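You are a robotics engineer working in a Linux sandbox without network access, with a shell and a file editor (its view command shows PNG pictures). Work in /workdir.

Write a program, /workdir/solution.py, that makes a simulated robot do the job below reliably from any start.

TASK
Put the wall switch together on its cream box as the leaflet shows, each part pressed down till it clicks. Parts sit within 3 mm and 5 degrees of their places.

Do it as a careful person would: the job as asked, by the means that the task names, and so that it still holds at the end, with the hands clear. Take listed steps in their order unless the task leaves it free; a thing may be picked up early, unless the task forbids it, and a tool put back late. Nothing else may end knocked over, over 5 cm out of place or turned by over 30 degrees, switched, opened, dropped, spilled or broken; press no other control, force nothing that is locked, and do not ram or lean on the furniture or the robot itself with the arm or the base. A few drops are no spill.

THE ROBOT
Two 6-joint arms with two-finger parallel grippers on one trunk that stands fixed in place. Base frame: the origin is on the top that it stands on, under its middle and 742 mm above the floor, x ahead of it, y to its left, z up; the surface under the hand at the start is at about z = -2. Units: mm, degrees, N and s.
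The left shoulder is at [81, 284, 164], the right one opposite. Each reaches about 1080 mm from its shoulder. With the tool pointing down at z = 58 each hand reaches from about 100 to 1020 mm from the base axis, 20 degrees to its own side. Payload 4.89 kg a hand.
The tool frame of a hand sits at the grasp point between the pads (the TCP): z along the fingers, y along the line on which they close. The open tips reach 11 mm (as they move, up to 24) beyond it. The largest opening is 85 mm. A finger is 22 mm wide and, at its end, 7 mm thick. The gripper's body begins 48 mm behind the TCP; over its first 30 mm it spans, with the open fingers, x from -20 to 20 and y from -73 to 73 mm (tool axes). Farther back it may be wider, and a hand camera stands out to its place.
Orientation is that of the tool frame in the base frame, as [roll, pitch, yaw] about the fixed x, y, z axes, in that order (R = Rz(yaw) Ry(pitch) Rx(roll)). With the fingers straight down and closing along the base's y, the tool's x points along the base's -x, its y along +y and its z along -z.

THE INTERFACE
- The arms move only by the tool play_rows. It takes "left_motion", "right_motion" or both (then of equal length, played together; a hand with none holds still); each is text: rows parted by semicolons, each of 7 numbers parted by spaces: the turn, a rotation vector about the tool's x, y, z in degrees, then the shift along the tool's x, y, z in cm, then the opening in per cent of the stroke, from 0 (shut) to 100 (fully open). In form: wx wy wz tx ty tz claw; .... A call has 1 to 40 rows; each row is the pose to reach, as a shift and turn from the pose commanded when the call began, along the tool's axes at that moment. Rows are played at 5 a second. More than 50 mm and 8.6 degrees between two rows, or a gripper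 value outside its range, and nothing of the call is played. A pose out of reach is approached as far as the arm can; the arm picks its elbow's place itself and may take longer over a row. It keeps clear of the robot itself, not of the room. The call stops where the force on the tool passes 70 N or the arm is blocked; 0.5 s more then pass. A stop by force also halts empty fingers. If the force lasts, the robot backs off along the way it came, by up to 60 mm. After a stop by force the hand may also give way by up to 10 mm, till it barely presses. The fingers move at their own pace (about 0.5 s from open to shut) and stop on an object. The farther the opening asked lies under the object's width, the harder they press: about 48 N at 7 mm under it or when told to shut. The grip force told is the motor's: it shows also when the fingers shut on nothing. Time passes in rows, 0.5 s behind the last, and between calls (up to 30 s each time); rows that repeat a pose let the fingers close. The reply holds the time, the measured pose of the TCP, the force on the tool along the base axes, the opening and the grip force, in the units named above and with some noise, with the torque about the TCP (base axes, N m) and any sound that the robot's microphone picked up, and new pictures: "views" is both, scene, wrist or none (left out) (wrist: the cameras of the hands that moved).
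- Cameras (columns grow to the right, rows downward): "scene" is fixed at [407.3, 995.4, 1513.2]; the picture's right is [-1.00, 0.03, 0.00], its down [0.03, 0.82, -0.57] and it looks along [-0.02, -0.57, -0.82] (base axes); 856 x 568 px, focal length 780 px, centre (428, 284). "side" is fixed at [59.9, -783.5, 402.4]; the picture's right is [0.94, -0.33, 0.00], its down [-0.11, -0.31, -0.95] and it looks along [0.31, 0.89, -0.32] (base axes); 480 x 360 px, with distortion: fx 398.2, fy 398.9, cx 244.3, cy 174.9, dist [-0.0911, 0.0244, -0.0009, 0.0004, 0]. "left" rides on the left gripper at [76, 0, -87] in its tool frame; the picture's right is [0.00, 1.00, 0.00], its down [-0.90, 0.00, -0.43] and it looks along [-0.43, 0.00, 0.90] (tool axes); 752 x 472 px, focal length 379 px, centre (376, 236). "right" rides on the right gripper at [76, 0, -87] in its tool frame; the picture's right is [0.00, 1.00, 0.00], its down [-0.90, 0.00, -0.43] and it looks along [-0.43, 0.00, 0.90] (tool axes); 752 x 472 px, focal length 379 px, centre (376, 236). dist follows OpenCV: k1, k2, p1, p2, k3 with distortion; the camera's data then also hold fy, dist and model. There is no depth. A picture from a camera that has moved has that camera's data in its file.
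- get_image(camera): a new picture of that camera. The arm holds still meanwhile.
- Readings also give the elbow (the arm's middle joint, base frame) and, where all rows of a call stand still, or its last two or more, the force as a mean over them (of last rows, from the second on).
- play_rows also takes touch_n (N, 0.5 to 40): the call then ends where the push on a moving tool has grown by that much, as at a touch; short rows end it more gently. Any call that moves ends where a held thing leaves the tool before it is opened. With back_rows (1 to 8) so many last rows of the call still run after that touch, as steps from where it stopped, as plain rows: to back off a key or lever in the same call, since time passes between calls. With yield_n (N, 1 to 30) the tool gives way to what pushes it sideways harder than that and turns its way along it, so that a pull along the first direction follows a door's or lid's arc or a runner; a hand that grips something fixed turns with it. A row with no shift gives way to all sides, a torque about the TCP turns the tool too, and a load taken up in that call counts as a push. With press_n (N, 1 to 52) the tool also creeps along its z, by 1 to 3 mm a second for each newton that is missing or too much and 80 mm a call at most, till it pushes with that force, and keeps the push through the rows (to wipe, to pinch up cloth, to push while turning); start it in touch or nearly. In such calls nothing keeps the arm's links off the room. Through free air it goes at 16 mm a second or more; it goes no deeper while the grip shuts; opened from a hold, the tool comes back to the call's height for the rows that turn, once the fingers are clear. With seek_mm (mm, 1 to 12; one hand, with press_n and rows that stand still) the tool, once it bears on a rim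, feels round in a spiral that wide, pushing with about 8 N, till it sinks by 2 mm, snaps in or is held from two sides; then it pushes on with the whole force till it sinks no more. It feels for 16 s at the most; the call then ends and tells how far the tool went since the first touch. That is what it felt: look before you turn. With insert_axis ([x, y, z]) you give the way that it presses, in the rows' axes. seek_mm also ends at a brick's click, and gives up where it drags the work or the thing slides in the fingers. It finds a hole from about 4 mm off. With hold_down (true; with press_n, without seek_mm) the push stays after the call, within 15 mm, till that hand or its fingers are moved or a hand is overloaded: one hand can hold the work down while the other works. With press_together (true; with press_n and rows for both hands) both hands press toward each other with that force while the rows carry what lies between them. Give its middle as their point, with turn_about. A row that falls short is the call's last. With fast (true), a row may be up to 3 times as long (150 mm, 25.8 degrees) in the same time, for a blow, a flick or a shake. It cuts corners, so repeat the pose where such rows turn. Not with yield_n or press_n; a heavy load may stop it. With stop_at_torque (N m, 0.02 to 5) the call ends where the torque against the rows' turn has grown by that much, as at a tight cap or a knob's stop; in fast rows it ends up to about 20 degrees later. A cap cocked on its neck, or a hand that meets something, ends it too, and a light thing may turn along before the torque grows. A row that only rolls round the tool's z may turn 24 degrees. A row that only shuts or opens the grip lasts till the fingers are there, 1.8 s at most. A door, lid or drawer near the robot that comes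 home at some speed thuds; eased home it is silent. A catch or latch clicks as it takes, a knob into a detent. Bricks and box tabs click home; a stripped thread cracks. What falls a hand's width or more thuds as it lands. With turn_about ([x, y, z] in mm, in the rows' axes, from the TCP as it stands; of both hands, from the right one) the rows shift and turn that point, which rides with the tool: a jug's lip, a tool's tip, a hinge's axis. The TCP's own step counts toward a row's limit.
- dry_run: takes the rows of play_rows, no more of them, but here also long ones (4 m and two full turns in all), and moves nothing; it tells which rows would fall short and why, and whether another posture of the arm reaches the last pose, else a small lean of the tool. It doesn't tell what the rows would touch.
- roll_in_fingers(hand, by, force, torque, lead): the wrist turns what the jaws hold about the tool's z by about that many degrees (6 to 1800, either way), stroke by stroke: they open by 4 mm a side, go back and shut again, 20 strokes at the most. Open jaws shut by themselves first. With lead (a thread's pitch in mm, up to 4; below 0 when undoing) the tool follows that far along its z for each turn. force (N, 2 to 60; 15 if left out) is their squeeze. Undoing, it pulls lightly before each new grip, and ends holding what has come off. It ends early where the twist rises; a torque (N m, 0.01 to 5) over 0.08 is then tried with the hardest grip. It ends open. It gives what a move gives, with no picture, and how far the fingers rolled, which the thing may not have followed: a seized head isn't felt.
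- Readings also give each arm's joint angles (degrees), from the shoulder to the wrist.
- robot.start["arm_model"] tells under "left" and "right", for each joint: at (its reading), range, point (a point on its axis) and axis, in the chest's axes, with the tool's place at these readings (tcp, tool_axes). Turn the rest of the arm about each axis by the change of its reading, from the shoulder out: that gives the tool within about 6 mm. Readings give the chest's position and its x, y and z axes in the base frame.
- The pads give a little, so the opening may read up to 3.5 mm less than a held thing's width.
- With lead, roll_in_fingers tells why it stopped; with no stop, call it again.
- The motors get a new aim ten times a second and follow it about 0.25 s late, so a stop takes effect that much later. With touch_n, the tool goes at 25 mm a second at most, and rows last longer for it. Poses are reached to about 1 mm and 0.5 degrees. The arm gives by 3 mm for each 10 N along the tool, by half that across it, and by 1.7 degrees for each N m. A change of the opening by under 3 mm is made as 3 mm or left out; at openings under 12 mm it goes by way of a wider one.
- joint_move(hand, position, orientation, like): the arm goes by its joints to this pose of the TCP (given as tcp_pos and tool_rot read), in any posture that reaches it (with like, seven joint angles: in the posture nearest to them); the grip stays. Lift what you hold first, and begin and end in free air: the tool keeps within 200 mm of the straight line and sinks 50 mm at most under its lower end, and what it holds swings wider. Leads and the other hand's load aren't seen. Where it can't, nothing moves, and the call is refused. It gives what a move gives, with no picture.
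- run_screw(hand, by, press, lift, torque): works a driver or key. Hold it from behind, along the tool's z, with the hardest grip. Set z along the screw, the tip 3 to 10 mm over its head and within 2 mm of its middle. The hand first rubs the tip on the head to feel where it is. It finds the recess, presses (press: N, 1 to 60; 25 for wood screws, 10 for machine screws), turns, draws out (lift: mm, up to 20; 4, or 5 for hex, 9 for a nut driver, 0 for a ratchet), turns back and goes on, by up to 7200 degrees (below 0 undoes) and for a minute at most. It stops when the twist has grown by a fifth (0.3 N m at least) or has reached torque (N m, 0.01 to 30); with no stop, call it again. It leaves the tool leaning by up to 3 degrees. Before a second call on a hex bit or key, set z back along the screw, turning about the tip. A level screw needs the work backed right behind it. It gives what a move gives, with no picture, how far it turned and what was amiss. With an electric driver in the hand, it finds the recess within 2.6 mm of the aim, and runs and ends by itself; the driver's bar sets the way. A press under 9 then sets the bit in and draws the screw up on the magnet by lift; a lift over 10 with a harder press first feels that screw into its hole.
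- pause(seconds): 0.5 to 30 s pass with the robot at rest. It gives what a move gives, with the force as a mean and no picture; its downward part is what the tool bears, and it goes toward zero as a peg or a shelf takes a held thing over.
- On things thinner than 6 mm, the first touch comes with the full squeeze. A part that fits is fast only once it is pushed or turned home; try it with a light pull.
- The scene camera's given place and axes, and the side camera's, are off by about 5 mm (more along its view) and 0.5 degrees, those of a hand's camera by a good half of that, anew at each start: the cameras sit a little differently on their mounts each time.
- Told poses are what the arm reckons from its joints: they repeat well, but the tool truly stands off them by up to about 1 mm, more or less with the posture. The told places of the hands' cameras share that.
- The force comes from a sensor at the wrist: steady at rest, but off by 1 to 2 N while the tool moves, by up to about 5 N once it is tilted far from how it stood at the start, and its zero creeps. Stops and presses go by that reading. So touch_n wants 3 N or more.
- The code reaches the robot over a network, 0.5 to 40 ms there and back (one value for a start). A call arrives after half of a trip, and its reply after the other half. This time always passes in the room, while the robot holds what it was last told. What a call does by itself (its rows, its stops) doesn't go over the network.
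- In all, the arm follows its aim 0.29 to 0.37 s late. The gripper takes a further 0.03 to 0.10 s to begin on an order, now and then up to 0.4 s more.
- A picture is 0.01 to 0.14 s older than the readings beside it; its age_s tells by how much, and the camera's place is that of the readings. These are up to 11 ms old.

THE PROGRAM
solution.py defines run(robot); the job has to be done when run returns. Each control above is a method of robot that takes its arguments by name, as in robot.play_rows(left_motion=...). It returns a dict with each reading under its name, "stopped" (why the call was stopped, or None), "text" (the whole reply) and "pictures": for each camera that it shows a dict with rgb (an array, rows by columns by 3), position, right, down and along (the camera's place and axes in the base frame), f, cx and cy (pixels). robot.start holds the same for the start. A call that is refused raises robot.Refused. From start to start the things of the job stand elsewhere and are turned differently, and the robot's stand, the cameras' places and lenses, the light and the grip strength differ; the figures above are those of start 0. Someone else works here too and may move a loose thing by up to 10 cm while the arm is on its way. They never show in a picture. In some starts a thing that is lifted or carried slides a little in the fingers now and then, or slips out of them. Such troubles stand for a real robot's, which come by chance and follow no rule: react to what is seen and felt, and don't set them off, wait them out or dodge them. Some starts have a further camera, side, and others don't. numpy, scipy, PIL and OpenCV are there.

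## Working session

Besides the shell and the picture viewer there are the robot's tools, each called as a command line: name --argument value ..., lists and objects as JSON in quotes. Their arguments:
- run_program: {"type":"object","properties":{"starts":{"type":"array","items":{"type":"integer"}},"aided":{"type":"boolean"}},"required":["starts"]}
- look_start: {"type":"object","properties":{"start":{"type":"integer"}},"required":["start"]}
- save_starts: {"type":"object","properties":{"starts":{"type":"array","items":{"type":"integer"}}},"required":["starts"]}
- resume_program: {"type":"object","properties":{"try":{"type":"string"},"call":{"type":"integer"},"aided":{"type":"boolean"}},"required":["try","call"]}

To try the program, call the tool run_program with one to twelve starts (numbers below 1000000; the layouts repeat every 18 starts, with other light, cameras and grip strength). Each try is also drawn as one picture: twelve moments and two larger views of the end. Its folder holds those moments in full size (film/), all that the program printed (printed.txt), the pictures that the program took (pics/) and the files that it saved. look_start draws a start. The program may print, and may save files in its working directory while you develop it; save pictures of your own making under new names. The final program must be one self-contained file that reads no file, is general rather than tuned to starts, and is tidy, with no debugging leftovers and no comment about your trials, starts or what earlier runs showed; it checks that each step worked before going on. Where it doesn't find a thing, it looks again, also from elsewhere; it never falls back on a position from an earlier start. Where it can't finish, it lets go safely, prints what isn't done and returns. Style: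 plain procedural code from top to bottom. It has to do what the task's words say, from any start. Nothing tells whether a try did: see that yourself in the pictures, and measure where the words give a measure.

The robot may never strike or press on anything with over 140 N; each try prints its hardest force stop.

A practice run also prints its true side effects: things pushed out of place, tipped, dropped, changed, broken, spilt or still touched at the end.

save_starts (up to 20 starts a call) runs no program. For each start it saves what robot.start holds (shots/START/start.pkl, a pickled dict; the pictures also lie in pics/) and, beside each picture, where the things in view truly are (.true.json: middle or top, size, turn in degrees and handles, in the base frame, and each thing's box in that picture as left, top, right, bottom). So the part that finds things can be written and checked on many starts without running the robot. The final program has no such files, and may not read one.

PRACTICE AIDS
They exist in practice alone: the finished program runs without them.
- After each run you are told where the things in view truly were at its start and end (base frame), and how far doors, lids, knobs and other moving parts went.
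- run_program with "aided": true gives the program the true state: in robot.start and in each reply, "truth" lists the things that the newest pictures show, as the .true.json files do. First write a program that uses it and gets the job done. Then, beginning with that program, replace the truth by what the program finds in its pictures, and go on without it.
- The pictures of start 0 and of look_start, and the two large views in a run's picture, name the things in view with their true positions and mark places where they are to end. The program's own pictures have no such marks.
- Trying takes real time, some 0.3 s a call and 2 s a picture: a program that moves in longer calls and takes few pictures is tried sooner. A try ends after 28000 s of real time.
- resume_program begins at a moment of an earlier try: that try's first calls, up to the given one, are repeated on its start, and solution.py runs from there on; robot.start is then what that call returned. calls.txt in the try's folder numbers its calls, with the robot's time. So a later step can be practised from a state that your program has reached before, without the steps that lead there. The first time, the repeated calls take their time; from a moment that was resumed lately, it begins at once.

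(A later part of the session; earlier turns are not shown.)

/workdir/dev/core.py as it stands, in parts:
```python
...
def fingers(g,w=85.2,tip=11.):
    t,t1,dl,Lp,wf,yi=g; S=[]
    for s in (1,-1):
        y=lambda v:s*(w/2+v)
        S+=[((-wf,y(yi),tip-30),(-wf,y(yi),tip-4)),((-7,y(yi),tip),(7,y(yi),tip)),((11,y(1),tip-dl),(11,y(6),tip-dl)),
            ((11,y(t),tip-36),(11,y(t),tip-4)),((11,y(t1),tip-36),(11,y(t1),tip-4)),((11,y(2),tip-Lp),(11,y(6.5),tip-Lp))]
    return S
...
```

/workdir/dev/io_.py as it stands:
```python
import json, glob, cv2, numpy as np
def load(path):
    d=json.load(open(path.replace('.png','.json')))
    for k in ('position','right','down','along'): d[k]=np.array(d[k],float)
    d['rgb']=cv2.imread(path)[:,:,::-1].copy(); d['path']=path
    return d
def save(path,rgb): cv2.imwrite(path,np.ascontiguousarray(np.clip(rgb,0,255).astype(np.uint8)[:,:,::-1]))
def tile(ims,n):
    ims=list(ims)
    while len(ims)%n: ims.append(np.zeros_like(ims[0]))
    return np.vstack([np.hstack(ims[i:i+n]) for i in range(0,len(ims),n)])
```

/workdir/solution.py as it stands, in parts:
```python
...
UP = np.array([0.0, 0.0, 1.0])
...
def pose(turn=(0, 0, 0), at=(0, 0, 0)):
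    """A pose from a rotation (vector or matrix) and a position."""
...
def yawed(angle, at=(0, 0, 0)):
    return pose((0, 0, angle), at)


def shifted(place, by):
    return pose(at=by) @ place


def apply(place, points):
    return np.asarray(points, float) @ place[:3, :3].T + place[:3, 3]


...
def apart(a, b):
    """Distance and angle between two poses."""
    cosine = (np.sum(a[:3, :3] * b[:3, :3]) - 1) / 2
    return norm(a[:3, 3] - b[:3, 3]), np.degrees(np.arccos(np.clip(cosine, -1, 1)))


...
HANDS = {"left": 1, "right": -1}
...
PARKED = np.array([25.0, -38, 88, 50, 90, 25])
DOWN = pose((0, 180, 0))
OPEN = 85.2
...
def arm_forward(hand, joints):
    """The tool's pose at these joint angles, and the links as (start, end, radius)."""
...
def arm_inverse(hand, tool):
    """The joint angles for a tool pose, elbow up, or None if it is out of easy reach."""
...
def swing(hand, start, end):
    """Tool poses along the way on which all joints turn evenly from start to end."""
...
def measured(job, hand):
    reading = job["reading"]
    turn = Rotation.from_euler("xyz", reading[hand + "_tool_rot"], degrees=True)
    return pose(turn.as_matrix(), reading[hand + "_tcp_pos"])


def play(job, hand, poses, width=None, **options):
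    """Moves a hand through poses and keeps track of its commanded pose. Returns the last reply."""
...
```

run_program --starts '[15]' --aided true

```text
start 15: the program ran to its end; ended at 147 s after 110 calls; force stops 0; side effects: none; picture: runs/007_start15/film.png
truly, at the start (base frame, mm): support frame middle [309.0, 339.0, 8.0], turned -110.0 degrees; switch mechanism middle [267.0, 235.0, 16.0], turned -98.0 degrees; switch mechanism middle [306.0, 132.0, 11.0], turned -177.0 degrees; slim outlet insert middle [224.0, 152.0, 11.0], turned 95.0 degrees; rocker key middle [211.0, -65.0, 7.0], turned -101.0 degrees; rocker key middle [255.0, -132.0, 7.0], turned 135.0 degrees; cover plate middle [230.0, -259.0, 8.0], turned -156.0 degrees; wall switch leaflet middle [507.0, 31.0, 125.0], turned -99.0 degrees
truly, at the end (base frame, mm): support frame middle [237.0, 48.0, 37.0], turned -101.0 degrees; switch mechanism middle [267.0, 235.0, 16.0], turned -98.0 degrees; switch mechanism middle [306.0, 132.0, 11.0], turned -177.0 degrees; slim outlet insert middle [224.0, 153.0, 11.0], turned 95.0 degrees; rocker key middle [241.0, 71.0, 23.0], turned -101.0 degrees; rocker key middle [255.0, -132.0, 7.0], turned 135.0 degrees; cover plate middle [315.0, 29.0, 11.0], turned 79.0 degrees; surface box middle [234.0, 48.0, 24.0], turned -101.0 degrees; wall switch board middle [250.0, 45.0, 1.0], turned -101.0 degrees; wall switch leaflet middle [507.0, 31.0, 125.0], turned -99.0 degrees
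t: [6.5, 67.1]']
over [255.2, 69.4, 111.4] [-0.3, -0.6, -0.3] 44.4 55.4 ['head pan, tilt: [6.5, 67.1]']
seated tcp z 66.20029816432199
touch [255.4, 69.2, 66.5] [0.1, 0.0, 0.3] 44.4 55.3 ['head pan, tilt: [6.5, 67.1]']
grip [255.4, 69.2, 66.5] [0.0, 0.0, 0.4] 55.2 0.0 ['head pan, tilt: [6.5, 67.1]']
touch [255.4, 68.8, 69.0] [-0.4, -0.2, 0.0] 20.4 0.1 ['head pan, tilt: [6.5, 67.1]']
  press [255.3, 68.9, 65.8] [0.2, 0.0, 0.3] 20.4 0.5 ['head pan, tilt: [6.5, 67.1]']
  press [255.8, 69.0, 64.3] [-0.4, -0.6, 5.2] 20.4 0.1 ['head pan, tilt: [6.5, 67.1]']
  press [256.1, 68.9, 63.6] [0.6, -2.2, 12.5] 20.4 1.3 ['head pan, tilt: [6.5, 67.1]']
  press [257.1, 68.8, 63.2] [2.4, -4.0, 18.4] 20.9 3.1 ['head pan, tilt: [6.5, 67.1]']
  press [258.7, 68.7, 62.2] [6.0, -8.7, 26.0] 21.6 5.3 ['head pan, tilt: [6.5, 67.1]']
  press [260.3, 68.4, 61.2] [8.5, -10.7, 31.8] 22.3 8.2 ['head pan, tilt: [6.5, 67.1]']
  off [254.9, 68.8, 69.2] [0.0, -0.1, -0.8] 20.4 0.0 ['head pan, tilt: [6.5, 67.1]']
ERR right [ 129. -240.  509.] [2.7 0.2] None
touch [229.9, -259.0, 21.1] [-0.7, 0.2, 0.1] 85.2 0.1 ['head pan, tilt: [6.5, 67.1]']
grip [229.8, -258.9, 21.3] [-0.8, 0.1, 0.3] 74.4 55.6 ['head pan, tilt: [6.5, 67.1]']
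lifted [229.7, -259.0, 91.5] [-0.8, 0.1, 0.0] 74.4 56.2 ['head pan, tilt: [6.5, 67.1]']
over [249.4, 45.2, 96.0] [-0.1, -0.4, 0.0] 74.4 56.3 ['head pan, tilt: [6.5, 67.1]']
seated tcp z 51.752418445332516
touch [249.8, 44.6, 73.5] [-0.9, 0.3, -0.5] 73.9 55.2 ['head pan, tilt: [6.5, 67.1]', 'stopped in row 1 (left hand): the force on the tool changed by as much as was asked; the commanded pose now li']
grip [249.7, 45.7, 74.3] [-0.2, 0.4, -0.5] 83.5 0.1 ['head pan, tilt: [6.5, 67.1]']
touch [249.7, 45.1, 81.8] [0.4, -0.4, 0.8] 53.5 0.1 ['head pan, tilt: [6.5, 67.1]', 'stopped in row 1 (left hand): the force on the tool changed by as much as was asked; the commanded pose now li']
  press [249.7, 45.0, 81.3] [-1.2, 0.6, 8.6] 54.0 1.8 ['head pan, tilt: [6.5, 67.1]']
  press [249.4, 45.0, 80.7] [-2.4, 2.3, 16.4] 54.7 4.8 ['head pan, tilt: [6.5, 67.1]']
  press [249.4, 44.8, 73.3] [-0.4, 0.2, 3.6] 54.7 1.6 ['head pan, tilt: [6.5, 67.1]']
  press [249.9, 44.9, 69.4] [-0.8, -1.3, 4.2] 55.2 0.8 ['head pan, tilt: [6.5, 67.1]']
  press [250.2, 44.9, 65.6] [-0.9, -0.1, 4.2] 55.7 1.2 ['head pan, tilt: [6.5, 67.1]']
  press [250.4, 44.7, 62.6] [-0.7, 0.4, 3.8] 55.7 1.1 ['head pan, tilt: [6.5, 67.1]']
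  off [249.4, 45.4, 81.7] [0.0, -0.2, -0.1] 53.5 0.3 ['head pan, tilt: [6.5, 67.1]']
```

```bash
cd /workdir; head -45 runs/007_start15/printed.txt | cut -c1-210
```

```text
touch [309.2, 339.3, 31.0] [0.2, 0.0, 0.3] 72.0 0.1 ['head pan, tilt: [6.5, 67.1]']
grip [309.2, 339.3, 31.2] [-0.6, 0.5, 2.2] 58.1 55.8 ['head pan, tilt: [6.5, 67.1]']
lifted [309.0, 338.8, 100.3] [0.2, 0.0, -0.8] 58.1 55.7 ['head pan, tilt: [6.5, 67.1]']
over [249.8, 44.6, 96.5] [0.5, 0.3, -0.4] 58.1 56.0 ['head pan, tilt: [6.5, 67.1]']
seated tcp z 51.70415848756713
touch [250.2, 44.8, 55.9] [-0.1, 0.1, 0.9] 58.1 55.9 ['head pan, tilt: [6.5, 67.1]', 'stopped in row 1 (right hand): the force on the tool changed by as much as was asked; the commanded pose now l']
grip [250.2, 44.9, 55.8] [-0.1, -0.1, 0.2] 67.7 0.0 ['head pan, tilt: [6.5, 67.1]']
touch [250.3, 45.3, 61.8] [-0.2, 0.1, 1.9] 46.8 0.6 ['head pan, tilt: [6.5, 67.1]', 'stopped in row 1 (right hand): the force on the tool changed by as much as was asked; the commanded pose now l']
  press [250.4, 45.4, 61.5] [-0.6, -0.9, 7.9] 46.8 0.9 ['head pan, tilt: [6.5, 67.1]']
  press [250.1, 45.5, 61.2] [-0.5, -2.9, 16.2] 47.3 3.1 ['head pan, tilt: [6.5, 67.1]']
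  press [250.7, 45.6, 61.0] [-2.4, -2.5, 25.3] 48.0 6.7 ['head pan, tilt: [6.5, 67.1]']
  press [253.9, 44.9, 56.6] [7.8, -4.4, 21.0] 46.8 6.7 ['head pan, tilt: [6.5, 67.1]', 'heard: snap']
  press [250.4, 45.6, 55.1] [-0.1, 0.3, 2.1] 45.6 0.0 ['head pan, tilt: [6.5, 67.1]', 'stopped in row 2 (right hand): the held thing left the tool; the commanded pose is now the measured one']
  press [250.5, 45.6, 55.0] [-1.0, -2.0, 10.7] 46.1 0.3 ['head pan, tilt: [6.5, 67.1]']
  off [250.4, 45.2, 72.0] [-0.1, -0.1, -1.5] 45.6 0.1 ['head pan, tilt: [6.5, 67.1]']
ERR right [260. 120. 150.] [10.6  0.2] None
ERR right [267. 235. 112.] [10.9  0.4] None
touch [267.1, 235.5, 53.4] [0.0, -0.2, 0.4] 59.3 0.0 ['head pan, tilt: [6.5, 67.1]']
grip [267.2, 235.7, 55.1] [-0.2, -0.9, 3.7] 35.3 0.8 ['head pan, tilt: [6.5, 67.1]']
lifted [267.3, 235.5, 124.0] [-0.1, 0.0, -1.0] 37.9 0.1 ['head pan, tilt: [6.5, 67.1]']
ERR right [255.  69.  99.] [10.3  0.3] None
over [255.0, 68.8, 109.5] [0.4, 0.4, -0.3] 37.9 0.0 ['head pan, tilt: [6.5, 67.1]']
seated tcp z 54.200298164322
touch [255.4, 69.0, 69.4] [0.1, -0.5, 1.2] 37.9 0.2 ['head pan, tilt: [6.5, 67.1]', 'stopped in row 1 (right hand): the force on the tool changed by as much as was asked; the commanded pose now l']
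grip [255.4, 69.0, 69.4] [0.0, -0.1, 0.5] 55.2 0.1 ['head pan, tilt: [6.5, 67.1]']
touch [255.6, 69.0, 69.0] [0.2, -0.3, 0.5] 28.1 0.1 ['head pan, tilt: [6.5, 67.1]', 'stopped in row 1 (right hand): the force on the tool changed by as much as was asked; the commanded pose now l']
  press [255.5, 69.0, 65.9] [0.4, -0.2, -0.5] 28.1 0.1 ['head pan, tilt: [6.5, 67.1]']
  press [255.4, 69.1, 64.0] [-0.8, -0.8, 3.6] 28.1 0.1 ['head pan, tilt: [6.5, 67.1]']
  press [256.2, 69.1, 63.2] [0.5, -2.0, 10.7] 28.3 1.2 ['head pan, tilt: [6.5, 67.1]']
  press [257.1, 68.9, 62.9] [1.5, -3.1, 16.9] 26.9 2.8 ['head pan, tilt: [6.5, 67.1]']
  press [257.7, 68.8, 61.9] [2.8, -6.1, 25.0] 27.1 5.6 ['head pan, tilt: [6.5, 67.1]']
  press [258.6, 69.1, 61.3] [4.2, -9.7, 30.2] 28.1 7.5 ['head pan, tilt: [6.5, 67.1]']
  off [255.5, 69.1, 69.5] [-0.4, -0.1, -1.0] 29.3 0.1 ['head pan, tilt: [6.5, 67.1]']
touch [211.9, -64.7, 30.2] [0.0, 0.2, 0.5] 59.3 0.1 ['head pan, tilt: [6.5, 67.1]']
grip [211.8, -64.7, 30.2] [0.1, 0.2, 0.5] 44.4 55.6 ['head pan, tilt: [6.5, 67.1]']
lifted [211.8, -64.8, 100.3] [-0.1, -0.1, -0.6] 44.4 55.5 ['head pan, tilt: [6.5, 67.1]']
over [255.2, 69.4, 111.4] [-0.3, -0.6, -0.3] 44.4 55.4 ['head pan, tilt: [6.5, 67.1]']
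seated tcp z 66.20029816432199
touch [255.4, 69.2, 66.5] [0.1, 0.0, 0.3] 44.4 55.3 ['head pan, tilt: [6.5, 67.1]']
grip [255.4, 69.2, 66.5] [0.0, 0.0, 0.4] 55.2 0.0 ['head pan, tilt: [6.5, 67.1]']
touch [255.4, 68.8, 69.0] [-0.4, -0.2, 0.0] 20.4 0.1 ['head pan, tilt: [6.5, 67.1]']
  press [255.3, 68.9, 65.8] [0.2, 0.0, 0.3] 20.4 0.5 ['head pan, tilt: [6.5, 67.1]']
  press [255.8, 69.0, 64.3] [-0.4, -0.6, 5.2] 20.4 0.1 ['head pan, tilt: [6.5, 67.1]']
  press [256.1, 68.9, 63.6] [0.6, -2.2, 12.5] 20.4 1.3 ['head pan, tilt: [6.5, 67.1]']
  press [257.1, 68.8, 63.2] [2.4, -4.0, 18.4] 20.9 3.1 ['head pan, tilt: [6.5, 67.1]']
```

```bash
cd /workdir; ls runs/007_start15/pics | grep png | tr '\n' ' '; python3 -c "
import sys; sys.path.insert(0,'dev')
from io_ import *
R=sorted(glob.glob('runs/007_start15/pics/*right.png'))[1:13]
L=sorted(glob.glob('runs/007_start15/pics/*left.png'))[13:]
ims=[]
for p in R+L:
    im=cv2.resize(load(p)['rgb'][100:,126:626],None,fx=.76,fy=.76,interpolation=cv2.INTER_AREA); cv2.putText(im,p[-13:-4],(5,20),0,.6,(255,0,0),2); ims.append(im)
save('dev/m1.png',tile(ims,5))
"
```

```text
000_left.png 000_right.png 000_scene.png 000_side.png 008_right.png 013_right.png 015_right.png 016_left.png 019_left.png 022_left.png 035_right.png 036_left.png 039_right.png 044_right.png 045_right.png 047_left.png 049_left.png 052_left.png 065_right.png 067_left.png 068_right.png 073_right.png 074_right.png 075_left.png 078_left.png 081_left.png 094_right.png 095_left.png 100_left.png 105_left.png 107_left.png 108_right.png 110_right.png 114_right.png 126_left.png 127_right.png 128_left.png 129_left.png 131_left.png 132_left.png 
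```

View /workdir/dev/m1.png

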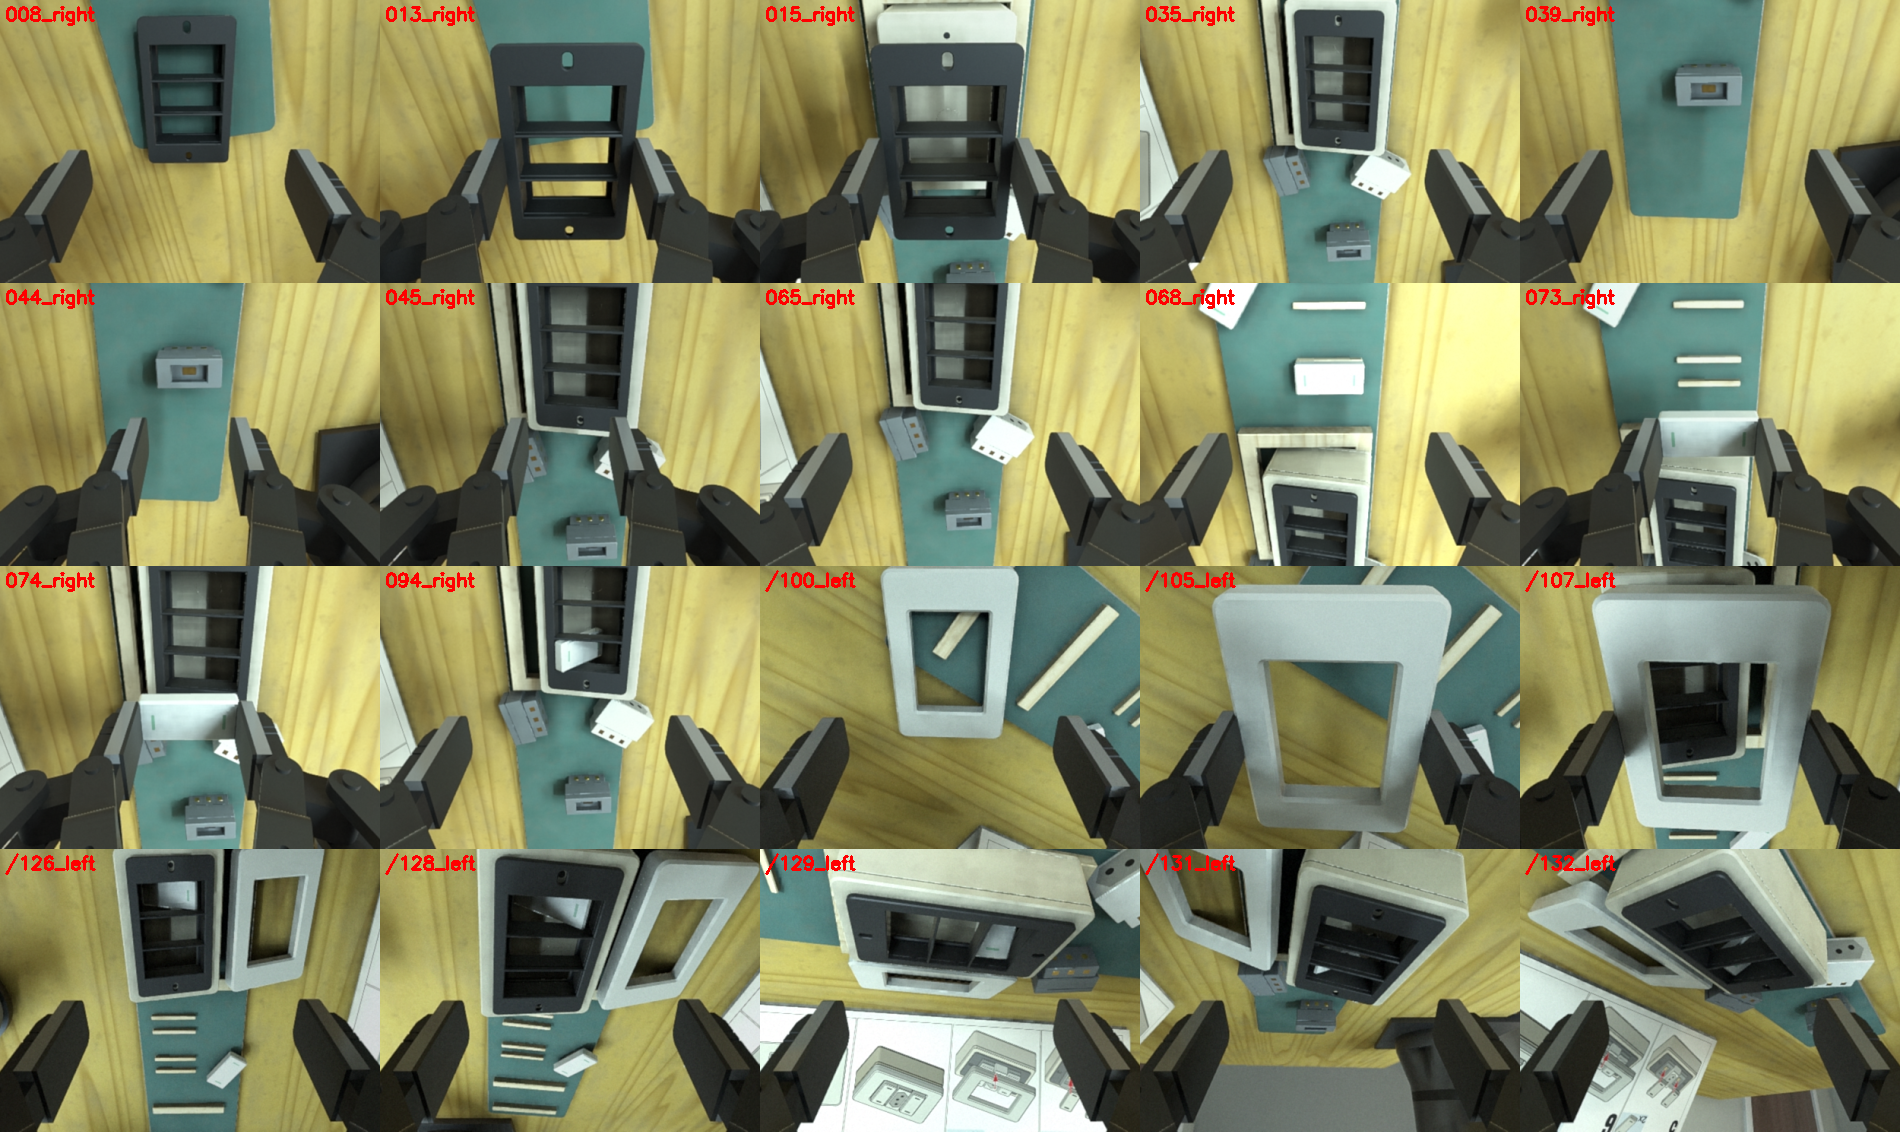

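```bash
cd /workdir
cat > dev/exp_common.py <<'EOF'
def tip(w): return -32.8+np.sqrt(57.15**2-(w/2-5.3)**2)
job={}
def begin(robot):
    job.update({"robot":robot,"reading":robot.start,"width":{h:robot.start[h+'_gripper_width'] for h in HANDS},"aim":{}})
    for h in HANDS: job["aim"][h]=measured(job,h)
def say(h,tag):
    r=job['reading']
    print(tag,r[h+'_tcp_pos'],r[h+'_tool_rot'],r[h+'_ft_force'],r[h+'_gripper_width'],r[h+'_grasp_force'],r.get('heard',''),(r['stopped'] or '')[30:60])
def pl(h,P,width=None,**k):
    r=play(job,h,P,width,**k)
    if r['stopped'] and 'measured one' in r['stopped']: job['aim'][h]=measured(job,h)
    elif r['stopped']: job['aim'][h]=job['aim'][h].copy(); job['aim'][h][2,3]=measured(job,h)[2,3]
    return r
def go(h,T,**k):
    r=pl(h,swing(h,arm_inverse(h,job["aim"][h]),arm_inverse(h,T))+[T],**k)
    e=apart(T,measured(job,h))
    if e[0]>3 or r['stopped']: print('ERR',h,T[:3,3].round(),np.round(e,1),r['stopped'])
def touch(h,T,n=6,**k): pl(h,[T],touch_n=n,**k); say(h,'touch')
def up(h,d,**k): pl(h,[shifted(job['aim'][h],UP*d)]*2,**k)
def grip(h,w,**k): pl(h,[job['aim'][h]]*3,w,**k); say(h,'grip')
def at(x,y,z,yaw): return yawed(yaw,(x,y,z))@DOWN
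EOF
cat > dev/exp_phys2.py <<'EOF'
def run(robot):
    begin(robot); h='right'; job['width'][h]=47
    for d in (3.5,3.5,3.5,1,1,1,1,1,2,2):
        up(h,-d,views='wrist'); say(h,'press')
EOF
cat dev/src/10*.py dev/src/40*.py dev/exp_common.py dev/exp_phys2.py > solution.py
```

```text
(no output)
```

resume_program --try "007_start15" --call 20

```text
start 15: the program ran to its end; ended at 41 s after 10 calls; force stops 0; side effects: wsw frame is still touched; picture: runs/008_start15/film.png
truly, at the start (base frame, mm): support frame middle [309.0, 339.0, 8.0], turned -110.0 degrees; switch mechanism middle [267.0, 235.0, 16.0], turned -98.0 degrees; switch mechanism middle [306.0, 132.0, 11.0], turned -177.0 degrees; slim outlet insert middle [224.0, 152.0, 11.0], turned 95.0 degrees; rocker key middle [211.0, -65.0, 7.0], turned -101.0 degrees; rocker key middle [255.0, -132.0, 7.0], turned 135.0 degrees; cover plate middle [230.0, -259.0, 8.0], turned -156.0 degrees; wall switch leaflet middle [507.0, 31.0, 125.0], turned -99.0 degrees
truly, at the end (base frame, mm): support frame middle [249.0, 46.0, 31.0], turned -101.0 degrees; switch mechanism middle [267.0, 235.0, 16.0], turned -98.0 degrees; switch mechanism middle [306.0, 132.0, 11.0], turned -177.0 degrees; slim outlet insert middle [224.0, 153.0, 11.0], turned 98.0 degrees; rocker key middle [211.0, -65.0, 7.0], turned -101.0 degrees; rocker key middle [255.0, -132.0, 7.0], turned 135.0 degrees; cover plate middle [230.0, -259.0, 8.0], turned -156.0 degrees; surface box middle [249.0, 46.0, 18.0], turned -101.0 degrees; wall switch board middle [250.0, 45.0, 1.0], turned -101.0 degrees; wall switch leaflet middle [507.0, 31.0, 125.0], turned -99.0 degrees
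press [250.2, 45.4, 61.5] [179.9, 0.0, -101.0] [-0.6, -0.9, 7.9] 46.8 0.8  
press [250.0, 45.5, 61.3] [-180.0, 0.1, -101.0] [-0.3, -3.0, 16.2] 47.3 3.7  
press [250.6, 45.4, 60.8] [179.8, 0.3, -100.9] [-2.4, -2.6, 25.4] 48.0 6.1  
press [250.6, 45.6, 60.7] [179.9, 0.3, -101.0] [-1.5, -3.0, 28.4] 48.0 7.6  
press [250.7, 45.7, 60.7] [179.9, 0.3, -101.0] [-1.2, -2.6, 28.2] 48.0 7.2  
press [249.8, 45.4, 54.8] [179.8, 0.0, -100.8] [-1.6, -2.7, 18.2] 46.8 2.7 snap 
press [250.0, 45.5, 54.8] [179.8, 0.0, -100.8] [-1.1, -2.1, 18.1] 46.8 2.7  
press [250.4, 45.6, 54.6] [179.6, 0.0, -100.8] [-1.4, -1.5, 20.9] 46.8 3.7  
press [250.0, 45.8, 54.5] [179.8, 0.0, -100.7] [-1.5, -5.4, 26.3] 47.3 5.0  
press [250.7, 45.7, 54.4] [179.5, 0.0, -100.7] [-2.5, -4.2, 31.0] 47.5 6.0
```

```bash
cd /workdir; cat > dev/sheet.py <<'EOF'
import sys; sys.path.insert(0,'/workdir/dev')
from io_ import *
# sheet.py run glob first last cols scale x0 y0 x1 y1
run,pat=sys.argv[1:3]; a,b,cols=map(int,sys.argv[3:6]); sc=float(sys.argv[6]); x0,y0,x1,y1=map(int,sys.argv[7:11]) if len(sys.argv)>7 else (0,0,752,472)
P=[p for p in sorted(glob.glob(f'/workdir/runs/{run}*/pics/{pat}.png'),key=lambda p:int(p.split('/')[-1].split('_')[0])) if a<=int(p.split('/')[-1].split('_')[0])<=b]
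ims=[]
for p in P:
    im=cv2.resize(load(p)['rgb'][y0:y1,x0:x1],None,fx=sc,fy=sc,interpolation=cv2.INTER_AREA if sc<1 else cv2.INTER_CUBIC); im=(255*(im/255.)**.8).astype(np.uint8); cv2.putText(im,p.split('/')[-1][:-4],(5,16),0,.5,(255,0,0),2); ims.append(im)
save('/workdir/dev/m1.png',tile(ims,cols))
EOF
python3 dev/sheet.py 008 '*right' 1 99 5 .9 176 100 576 472
```

```text
(no output)
```

View /workdir/dev/m1.png

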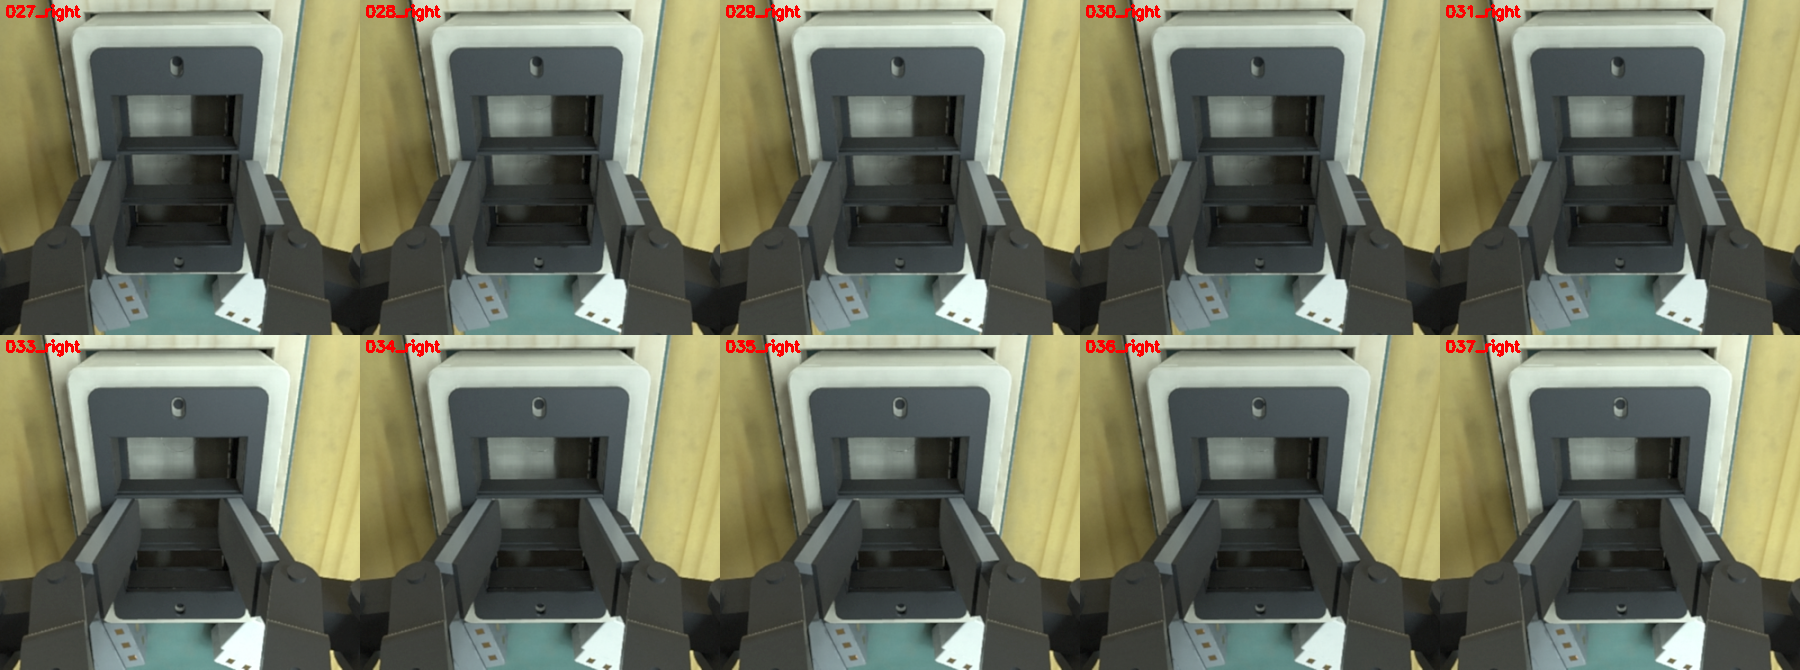

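```bash
cd /workdir
cat > dev/exp_phys3.py <<'EOF'
def run(robot):
    begin(robot)
    B=yawed(-101,(250,45,36))
    def press(h):
        z=job['aim'][h][2,3]
        for k in range(7):
            up(h,-3); say(h,'  press')
            if job['reading'].get('heard'): break
        up(h,z-job['aim'][h][2,3]-1.5,views='wrist'); say(h,'  off')
    def job1(h,x,y,top,yaw,w,depth,bx,seat_top,byaw,closed=False,tilt=(0,0,0)):
        go(h,at(x,y,top+80,yaw),width=OPEN,views='wrist')
        z=top-depth+tip(w)
        pl(h,[at(x,y,z+25,yaw)]*2,min(OPEN,w+12)); touch(h,at(x,y,z,yaw)); grip(h,w-8); up(h,70); say(h,'lifted')
        p=apply(B,(bx,0,seat_top)); z=p[2]-depth+tip(w)
        go(h,at(p[0],p[1],z+40,byaw),views='wrist'); print('seated tcp z',z)
        touch(h,at(p[0],p[1],z-6,byaw),6,views='wrist')
        if closed:
            grip(h,w+10); up(h,20); grip(h,0); touch(h,at(p[0],p[1],z,byaw))
        press(h)
        grip(h,min(OPEN,w+10) if not closed else 0); up(h,30); up(h,40,width=OPEN,views='wrist')
    job1('right',309,339,16,-20,25.4,9,0,3,-11)
    go('right',at(260,120,150,30))
    job1('right',267,235,32,82,45,11,-24,9,79,True)
    job1('right',211,-65,13.5,79,45,5,-24,15,79)
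    go('right',at(270,-200,300,0)); go('right',arm_forward('right',PARKED)[0])
    go('left',at(270,100,300,0))
    def orbit(p,L):
        for y,t in L:
            R=yawed(y)@pose((0,-t,0))@DOWN
            go('left',pose(at=np.array(p)-apply(R,(76-.43*165,0,-87+.9*165)))@R,views='wrist')
    go('left',at(250,-100,150,0))
    orbit((255,-132,10),((-45,30),(0,35),(45,40),(100,20)))
    orbit((230,-259,15),((60,20),(0,0),(-60,30)))
    job1('left',230,-259,14.5,24,74,8,0,11,-101)
    orbit((250,45,40),((-90,15),(0,25),(45,35),(90,35)))
EOF
cat dev/src/10*.py dev/src/40*.py dev/exp_common.py dev/exp_phys3.py > solution.py
```

```text
(no output)
```

resume_program --try "007_start15" --call 6

```text
start 15: the program ran to its end; ended at 154 s after 88 calls; force stops 0; side effects: none; picture: runs/009_start15/film.png
truly, at the start (base frame, mm): support frame middle [309.0, 339.0, 8.0], turned -110.0 degrees; switch mechanism middle [267.0, 235.0, 16.0], turned -98.0 degrees; switch mechanism middle [306.0, 132.0, 11.0], turned -177.0 degrees; slim outlet insert middle [224.0, 152.0, 11.0], turned 95.0 degrees; rocker key middle [211.0, -65.0, 7.0], turned -101.0 degrees; rocker key middle [255.0, -132.0, 7.0], turned 135.0 degrees; cover plate middle [230.0, -259.0, 8.0], turned -156.0 degrees; wall switch leaflet middle [507.0, 31.0, 125.0], turned -99.0 degrees
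truly, at the end (base frame, mm): support frame middle [250.0, 44.0, 31.0], turned -101.0 degrees; switch mechanism middle [255.0, 68.0, 31.0], turned -101.0 degrees; switch mechanism middle [306.0, 132.0, 11.0], turned -177.0 degrees; slim outlet insert middle [224.0, 153.0, 11.0], turned 95.0 degrees; rocker key middle [255.0, 68.0, 48.0], turned -101.0 degrees; rocker key middle [255.0, -132.0, 7.0], turned 135.0 degrees; cover plate middle [250.0, 44.0, 43.0], turned 79.0 degrees; surface box middle [250.0, 44.0, 18.0], turned -101.0 degrees; wall switch board middle [250.0, 45.0, 1.0], turned -101.0 degrees; wall switch leaflet middle [507.0, 31.0, 125.0], turned -99.0 degrees
 47.1  
  press [255.4, 68.4, 72.2] [180.0, 0.1, -100.9] [0.1, -0.2, 14.5] 0.0 46.6  
  press [255.3, 69.0, 71.6] [180.0, -0.2, -100.9] [-0.6, -3.2, 21.4] 0.0 46.2  
  press [255.5, 69.0, 71.4] [-180.0, 0.0, -100.9] [-1.4, -2.8, 27.3] 0.0 46.8  
  press [255.4, 69.0, 69.8] [-180.0, 0.0, -100.9] [-3.2, -4.6, 31.9] 0.0 47.1 snap, snap 
  off [255.3, 67.9, 70.2] [179.9, -0.1, -100.9] [0.3, 0.0, 0.5] 0.0 42.3  
grip [255.3, 68.1, 70.2] [179.9, -0.1, -100.9] [0.2, -0.1, 0.1] 0.0 42.5  
touch [211.4, -65.5, 29.7] [-180.0, 0.1, -100.9] [-0.2, -0.2, 0.3] 57.1 0.1  
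grip [211.4, -65.6, 29.9] [-180.0, 0.2, -100.9] [0.1, -0.1, 0.6] 44.4 45.0  
lifted [211.3, -65.7, 100.0] [-180.0, 0.2, -100.9] [0.3, -0.2, -0.5] 44.4 44.9  
seated tcp z 67.70029816432199
touch [255.4, 68.1, 73.6] [-180.0, 0.2, -100.9] [0.0, 0.0, -1.3] 44.4 44.9 snap  the force on the tool changed
  press [255.4, 68.2, 71.1] [-180.0, 0.2, -100.9] [-0.5, -0.6, 0.6] 44.4 44.9  
  press [255.4, 68.3, 71.0] [-180.0, 0.2, -100.9] [-1.3, -1.8, 7.5] 44.4 44.8  
  press [255.5, 68.5, 70.9] [-180.0, 0.3, -100.9] [-2.4, -3.7, 15.0] 44.4 44.6  
  press [255.5, 68.6, 70.9] [-179.9, 0.3, -100.8] [-1.1, -5.8, 22.6] 44.4 45.3  
  press [255.5, 68.6, 70.8] [180.0, 0.4, -100.8] [-2.1, -4.3, 29.5] 44.4 44.9  
  press [255.6, 68.8, 69.4] [-179.9, 0.6, -100.8] [-3.2, -4.9, 34.1] 44.4 45.4  
  press [255.8, 69.0, 67.6] [180.0, 0.5, -100.7] [-3.5, -6.1, 37.5] 44.4 45.0  
  off [255.0, 68.0, 72.2] [-180.0, 0.2, -100.9] [0.2, -0.2, -1.4] 44.4 44.6  
grip [255.1, 68.0, 72.2] [-180.0, 0.2, -100.9] [0.0, -0.2, -0.4] 55.2 0.1  
touch [230.2, -258.9, 21.4] [-180.0, 0.0, -156.0] [-0.7, 0.0, 0.7] 85.2 0.1  
grip [230.2, -258.9, 21.9] [-179.9, 0.0, -156.0] [-0.7, 0.4, 0.9] 74.4 55.3  
lifted [230.3, -259.6, 92.2] [-180.0, 0.0, -156.0] [-0.5, -0.1, -0.7] 74.4 55.7  
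seated tcp z 53.752418445332516
touch [250.4, 44.8, 60.9] [-179.9, 0.1, 79.2] [-0.2, 0.5, -0.1] 74.4 55.8  the force on the tool changed 
  press [250.3, 44.9, 59.6] [-179.7, 0.5, 79.2] [-0.5, 0.7, 3.3] 74.4 55.9  
  press [250.4, 44.6, 58.7] [-179.5, 0.5, 79.2] [-1.0, 2.8, 9.3] 74.4 56.0  
  press [250.5, 44.5, 56.9] [-179.6, 0.5, 79.2] [-1.5, 3.1, 12.7] 73.9 55.8  
  press [250.7, 44.3, 56.6] [-179.5, 0.4, 79.2] [-2.4, 3.8, 18.9] 73.9 55.7  
  press [250.4, 44.6, 55.1] [-179.4, 0.5, 79.3] [-4.5, 2.5, 23.7] 73.9 55.4 snap 
  off [250.0, 44.6, 59.6] [-179.8, 0.0, 79.3] [-1.6, 0.0, -2.3] 73.9 55.9  
grip [250.0, 44.6, 59.6] [-179.8, 0.1, 78.8] [-0.1, -0.5, -0.4] 83.5 0.2
```

```bash
cd /workdir; head -32 runs/009_start15/printed.txt; python3 dev/sheet.py 009 '*t' 1 999 7 .68 176 100 576 472
```

```text
touch [309.7, 338.9, 31.6] [179.9, 0.1, 160.0] [-0.1, 0.1, 0.0] 37.7 0.0  
grip [309.7, 338.9, 31.7] [179.9, 0.1, 160.0] [-0.3, -0.4, 0.1] 25.7 56.3  
lifted [309.4, 338.5, 101.2] [179.9, 0.1, 160.0] [-0.1, -0.2, -0.6] 25.7 55.4  
seated tcp z 53.86888476051033
touch [250.3, 44.7, 64.4] [-179.8, 0.0, 168.8] [-0.2, 0.0, -0.1] 25.2 56.2   the force on the tool changed
  press [250.5, 44.5, 61.6] [-179.9, 0.0, 168.8] [0.1, -0.2, -0.1] 25.2 55.6  
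  press [250.2, 44.7, 58.5] [-179.9, 0.0, 168.8] [0.0, 0.2, 0.2] 25.2 56.0  
  press [250.0, 44.7, 56.5] [-179.9, 0.0, 168.8] [0.1, -0.3, 0.2] 25.2 55.8  
  press [250.5, 45.0, 55.9] [-179.9, -0.1, 168.8] [-0.3, -0.7, 6.5] 25.2 55.6  
  press [250.7, 45.4, 55.8] [-179.9, -0.1, 168.9] [-1.6, -2.4, 13.0] 25.2 55.9  
  press [250.9, 45.4, 55.7] [-180.0, -0.1, 168.9] [-3.1, -1.4, 20.6] 25.2 55.0  
  press [251.0, 45.5, 55.6] [179.9, -0.1, 169.0] [-1.7, -3.1, 27.6] 25.2 55.4  
  off [250.1, 44.5, 63.4] [-180.0, -0.1, 168.9] [-0.2, 0.2, -0.8] 25.2 56.0  
grip [250.1, 44.5, 63.4] [-180.0, -0.1, 168.9] [-0.1, 0.2, -0.6] 35.3 0.1  
touch [267.5, 234.5, 43.5] [179.8, -0.1, -98.1] [-0.1, -0.3, 0.4] 57.1 0.0  
grip [267.5, 234.5, 43.7] [179.8, -0.1, -98.1] [0.2, -0.1, 0.2] 44.9 55.8  
lifted [267.3, 234.5, 113.9] [179.8, -0.1, -98.1] [0.0, -0.2, -0.9] 44.9 55.8  
seated tcp z 55.700298164322
touch [255.2, 68.4, 62.4] [179.9, -0.1, -100.9] [0.1, 0.0, 1.6] 44.9 55.6   the force on the tool changed
grip [255.2, 68.4, 62.4] [179.9, -0.1, -100.9] [-0.1, -0.2, 0.3] 54.7 0.0  
grip [255.2, 68.0, 82.3] [179.9, -0.1, -100.9] [0.3, -0.1, -0.7] 0.0 42.7  
touch [255.4, 68.4, 72.6] [179.9, -0.1, -100.9] [-0.1, -0.1, 1.6] 0.0 47.0   the force on the tool changed
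  press [255.5, 68.6, 72.4] [179.9, -0.1, -100.9] [-0.6, -0.8, 7.7] 0.0 47.1  
  press [255.4, 68.4, 72.2] [180.0, 0.1, -100.9] [0.1, -0.2, 14.5] 0.0 46.6  
  press [255.3, 69.0, 71.6] [180.0, -0.2, -100.9] [-0.6, -3.2, 21.4] 0.0 46.2  
  press [255.5, 69.0, 71.4] [-180.0, 0.0, -100.9] [-1.4, -2.8, 27.3] 0.0 46.8  
  press [255.4, 69.0, 69.8] [-180.0, 0.0, -100.9] [-3.2, -4.6, 31.9] 0.0 47.1 snap, snap 
  off [255.3, 67.9, 70.2] [179.9, -0.1, -100.9] [0.3, 0.0, 0.5] 0.0 42.3  
grip [255.3, 68.1, 70.2] [179.9, -0.1, -100.9] [0.2, -0.1, 0.1] 0.0 42.5  
touch [211.4, -65.5, 29.7] [-180.0, 0.1, -100.9] [-0.2, -0.2, 0.3] 57.1 0.1  
grip [211.4, -65.6, 29.9] [-180.0, 0.2, -100.9] [0.1, -0.1, 0.6] 44.4 45.0  
lifted [211.3, -65.7, 100.0] [-180.0, 0.2, -100.9] [0.3, -0.2, -0.5] 44.4 44.9  
```

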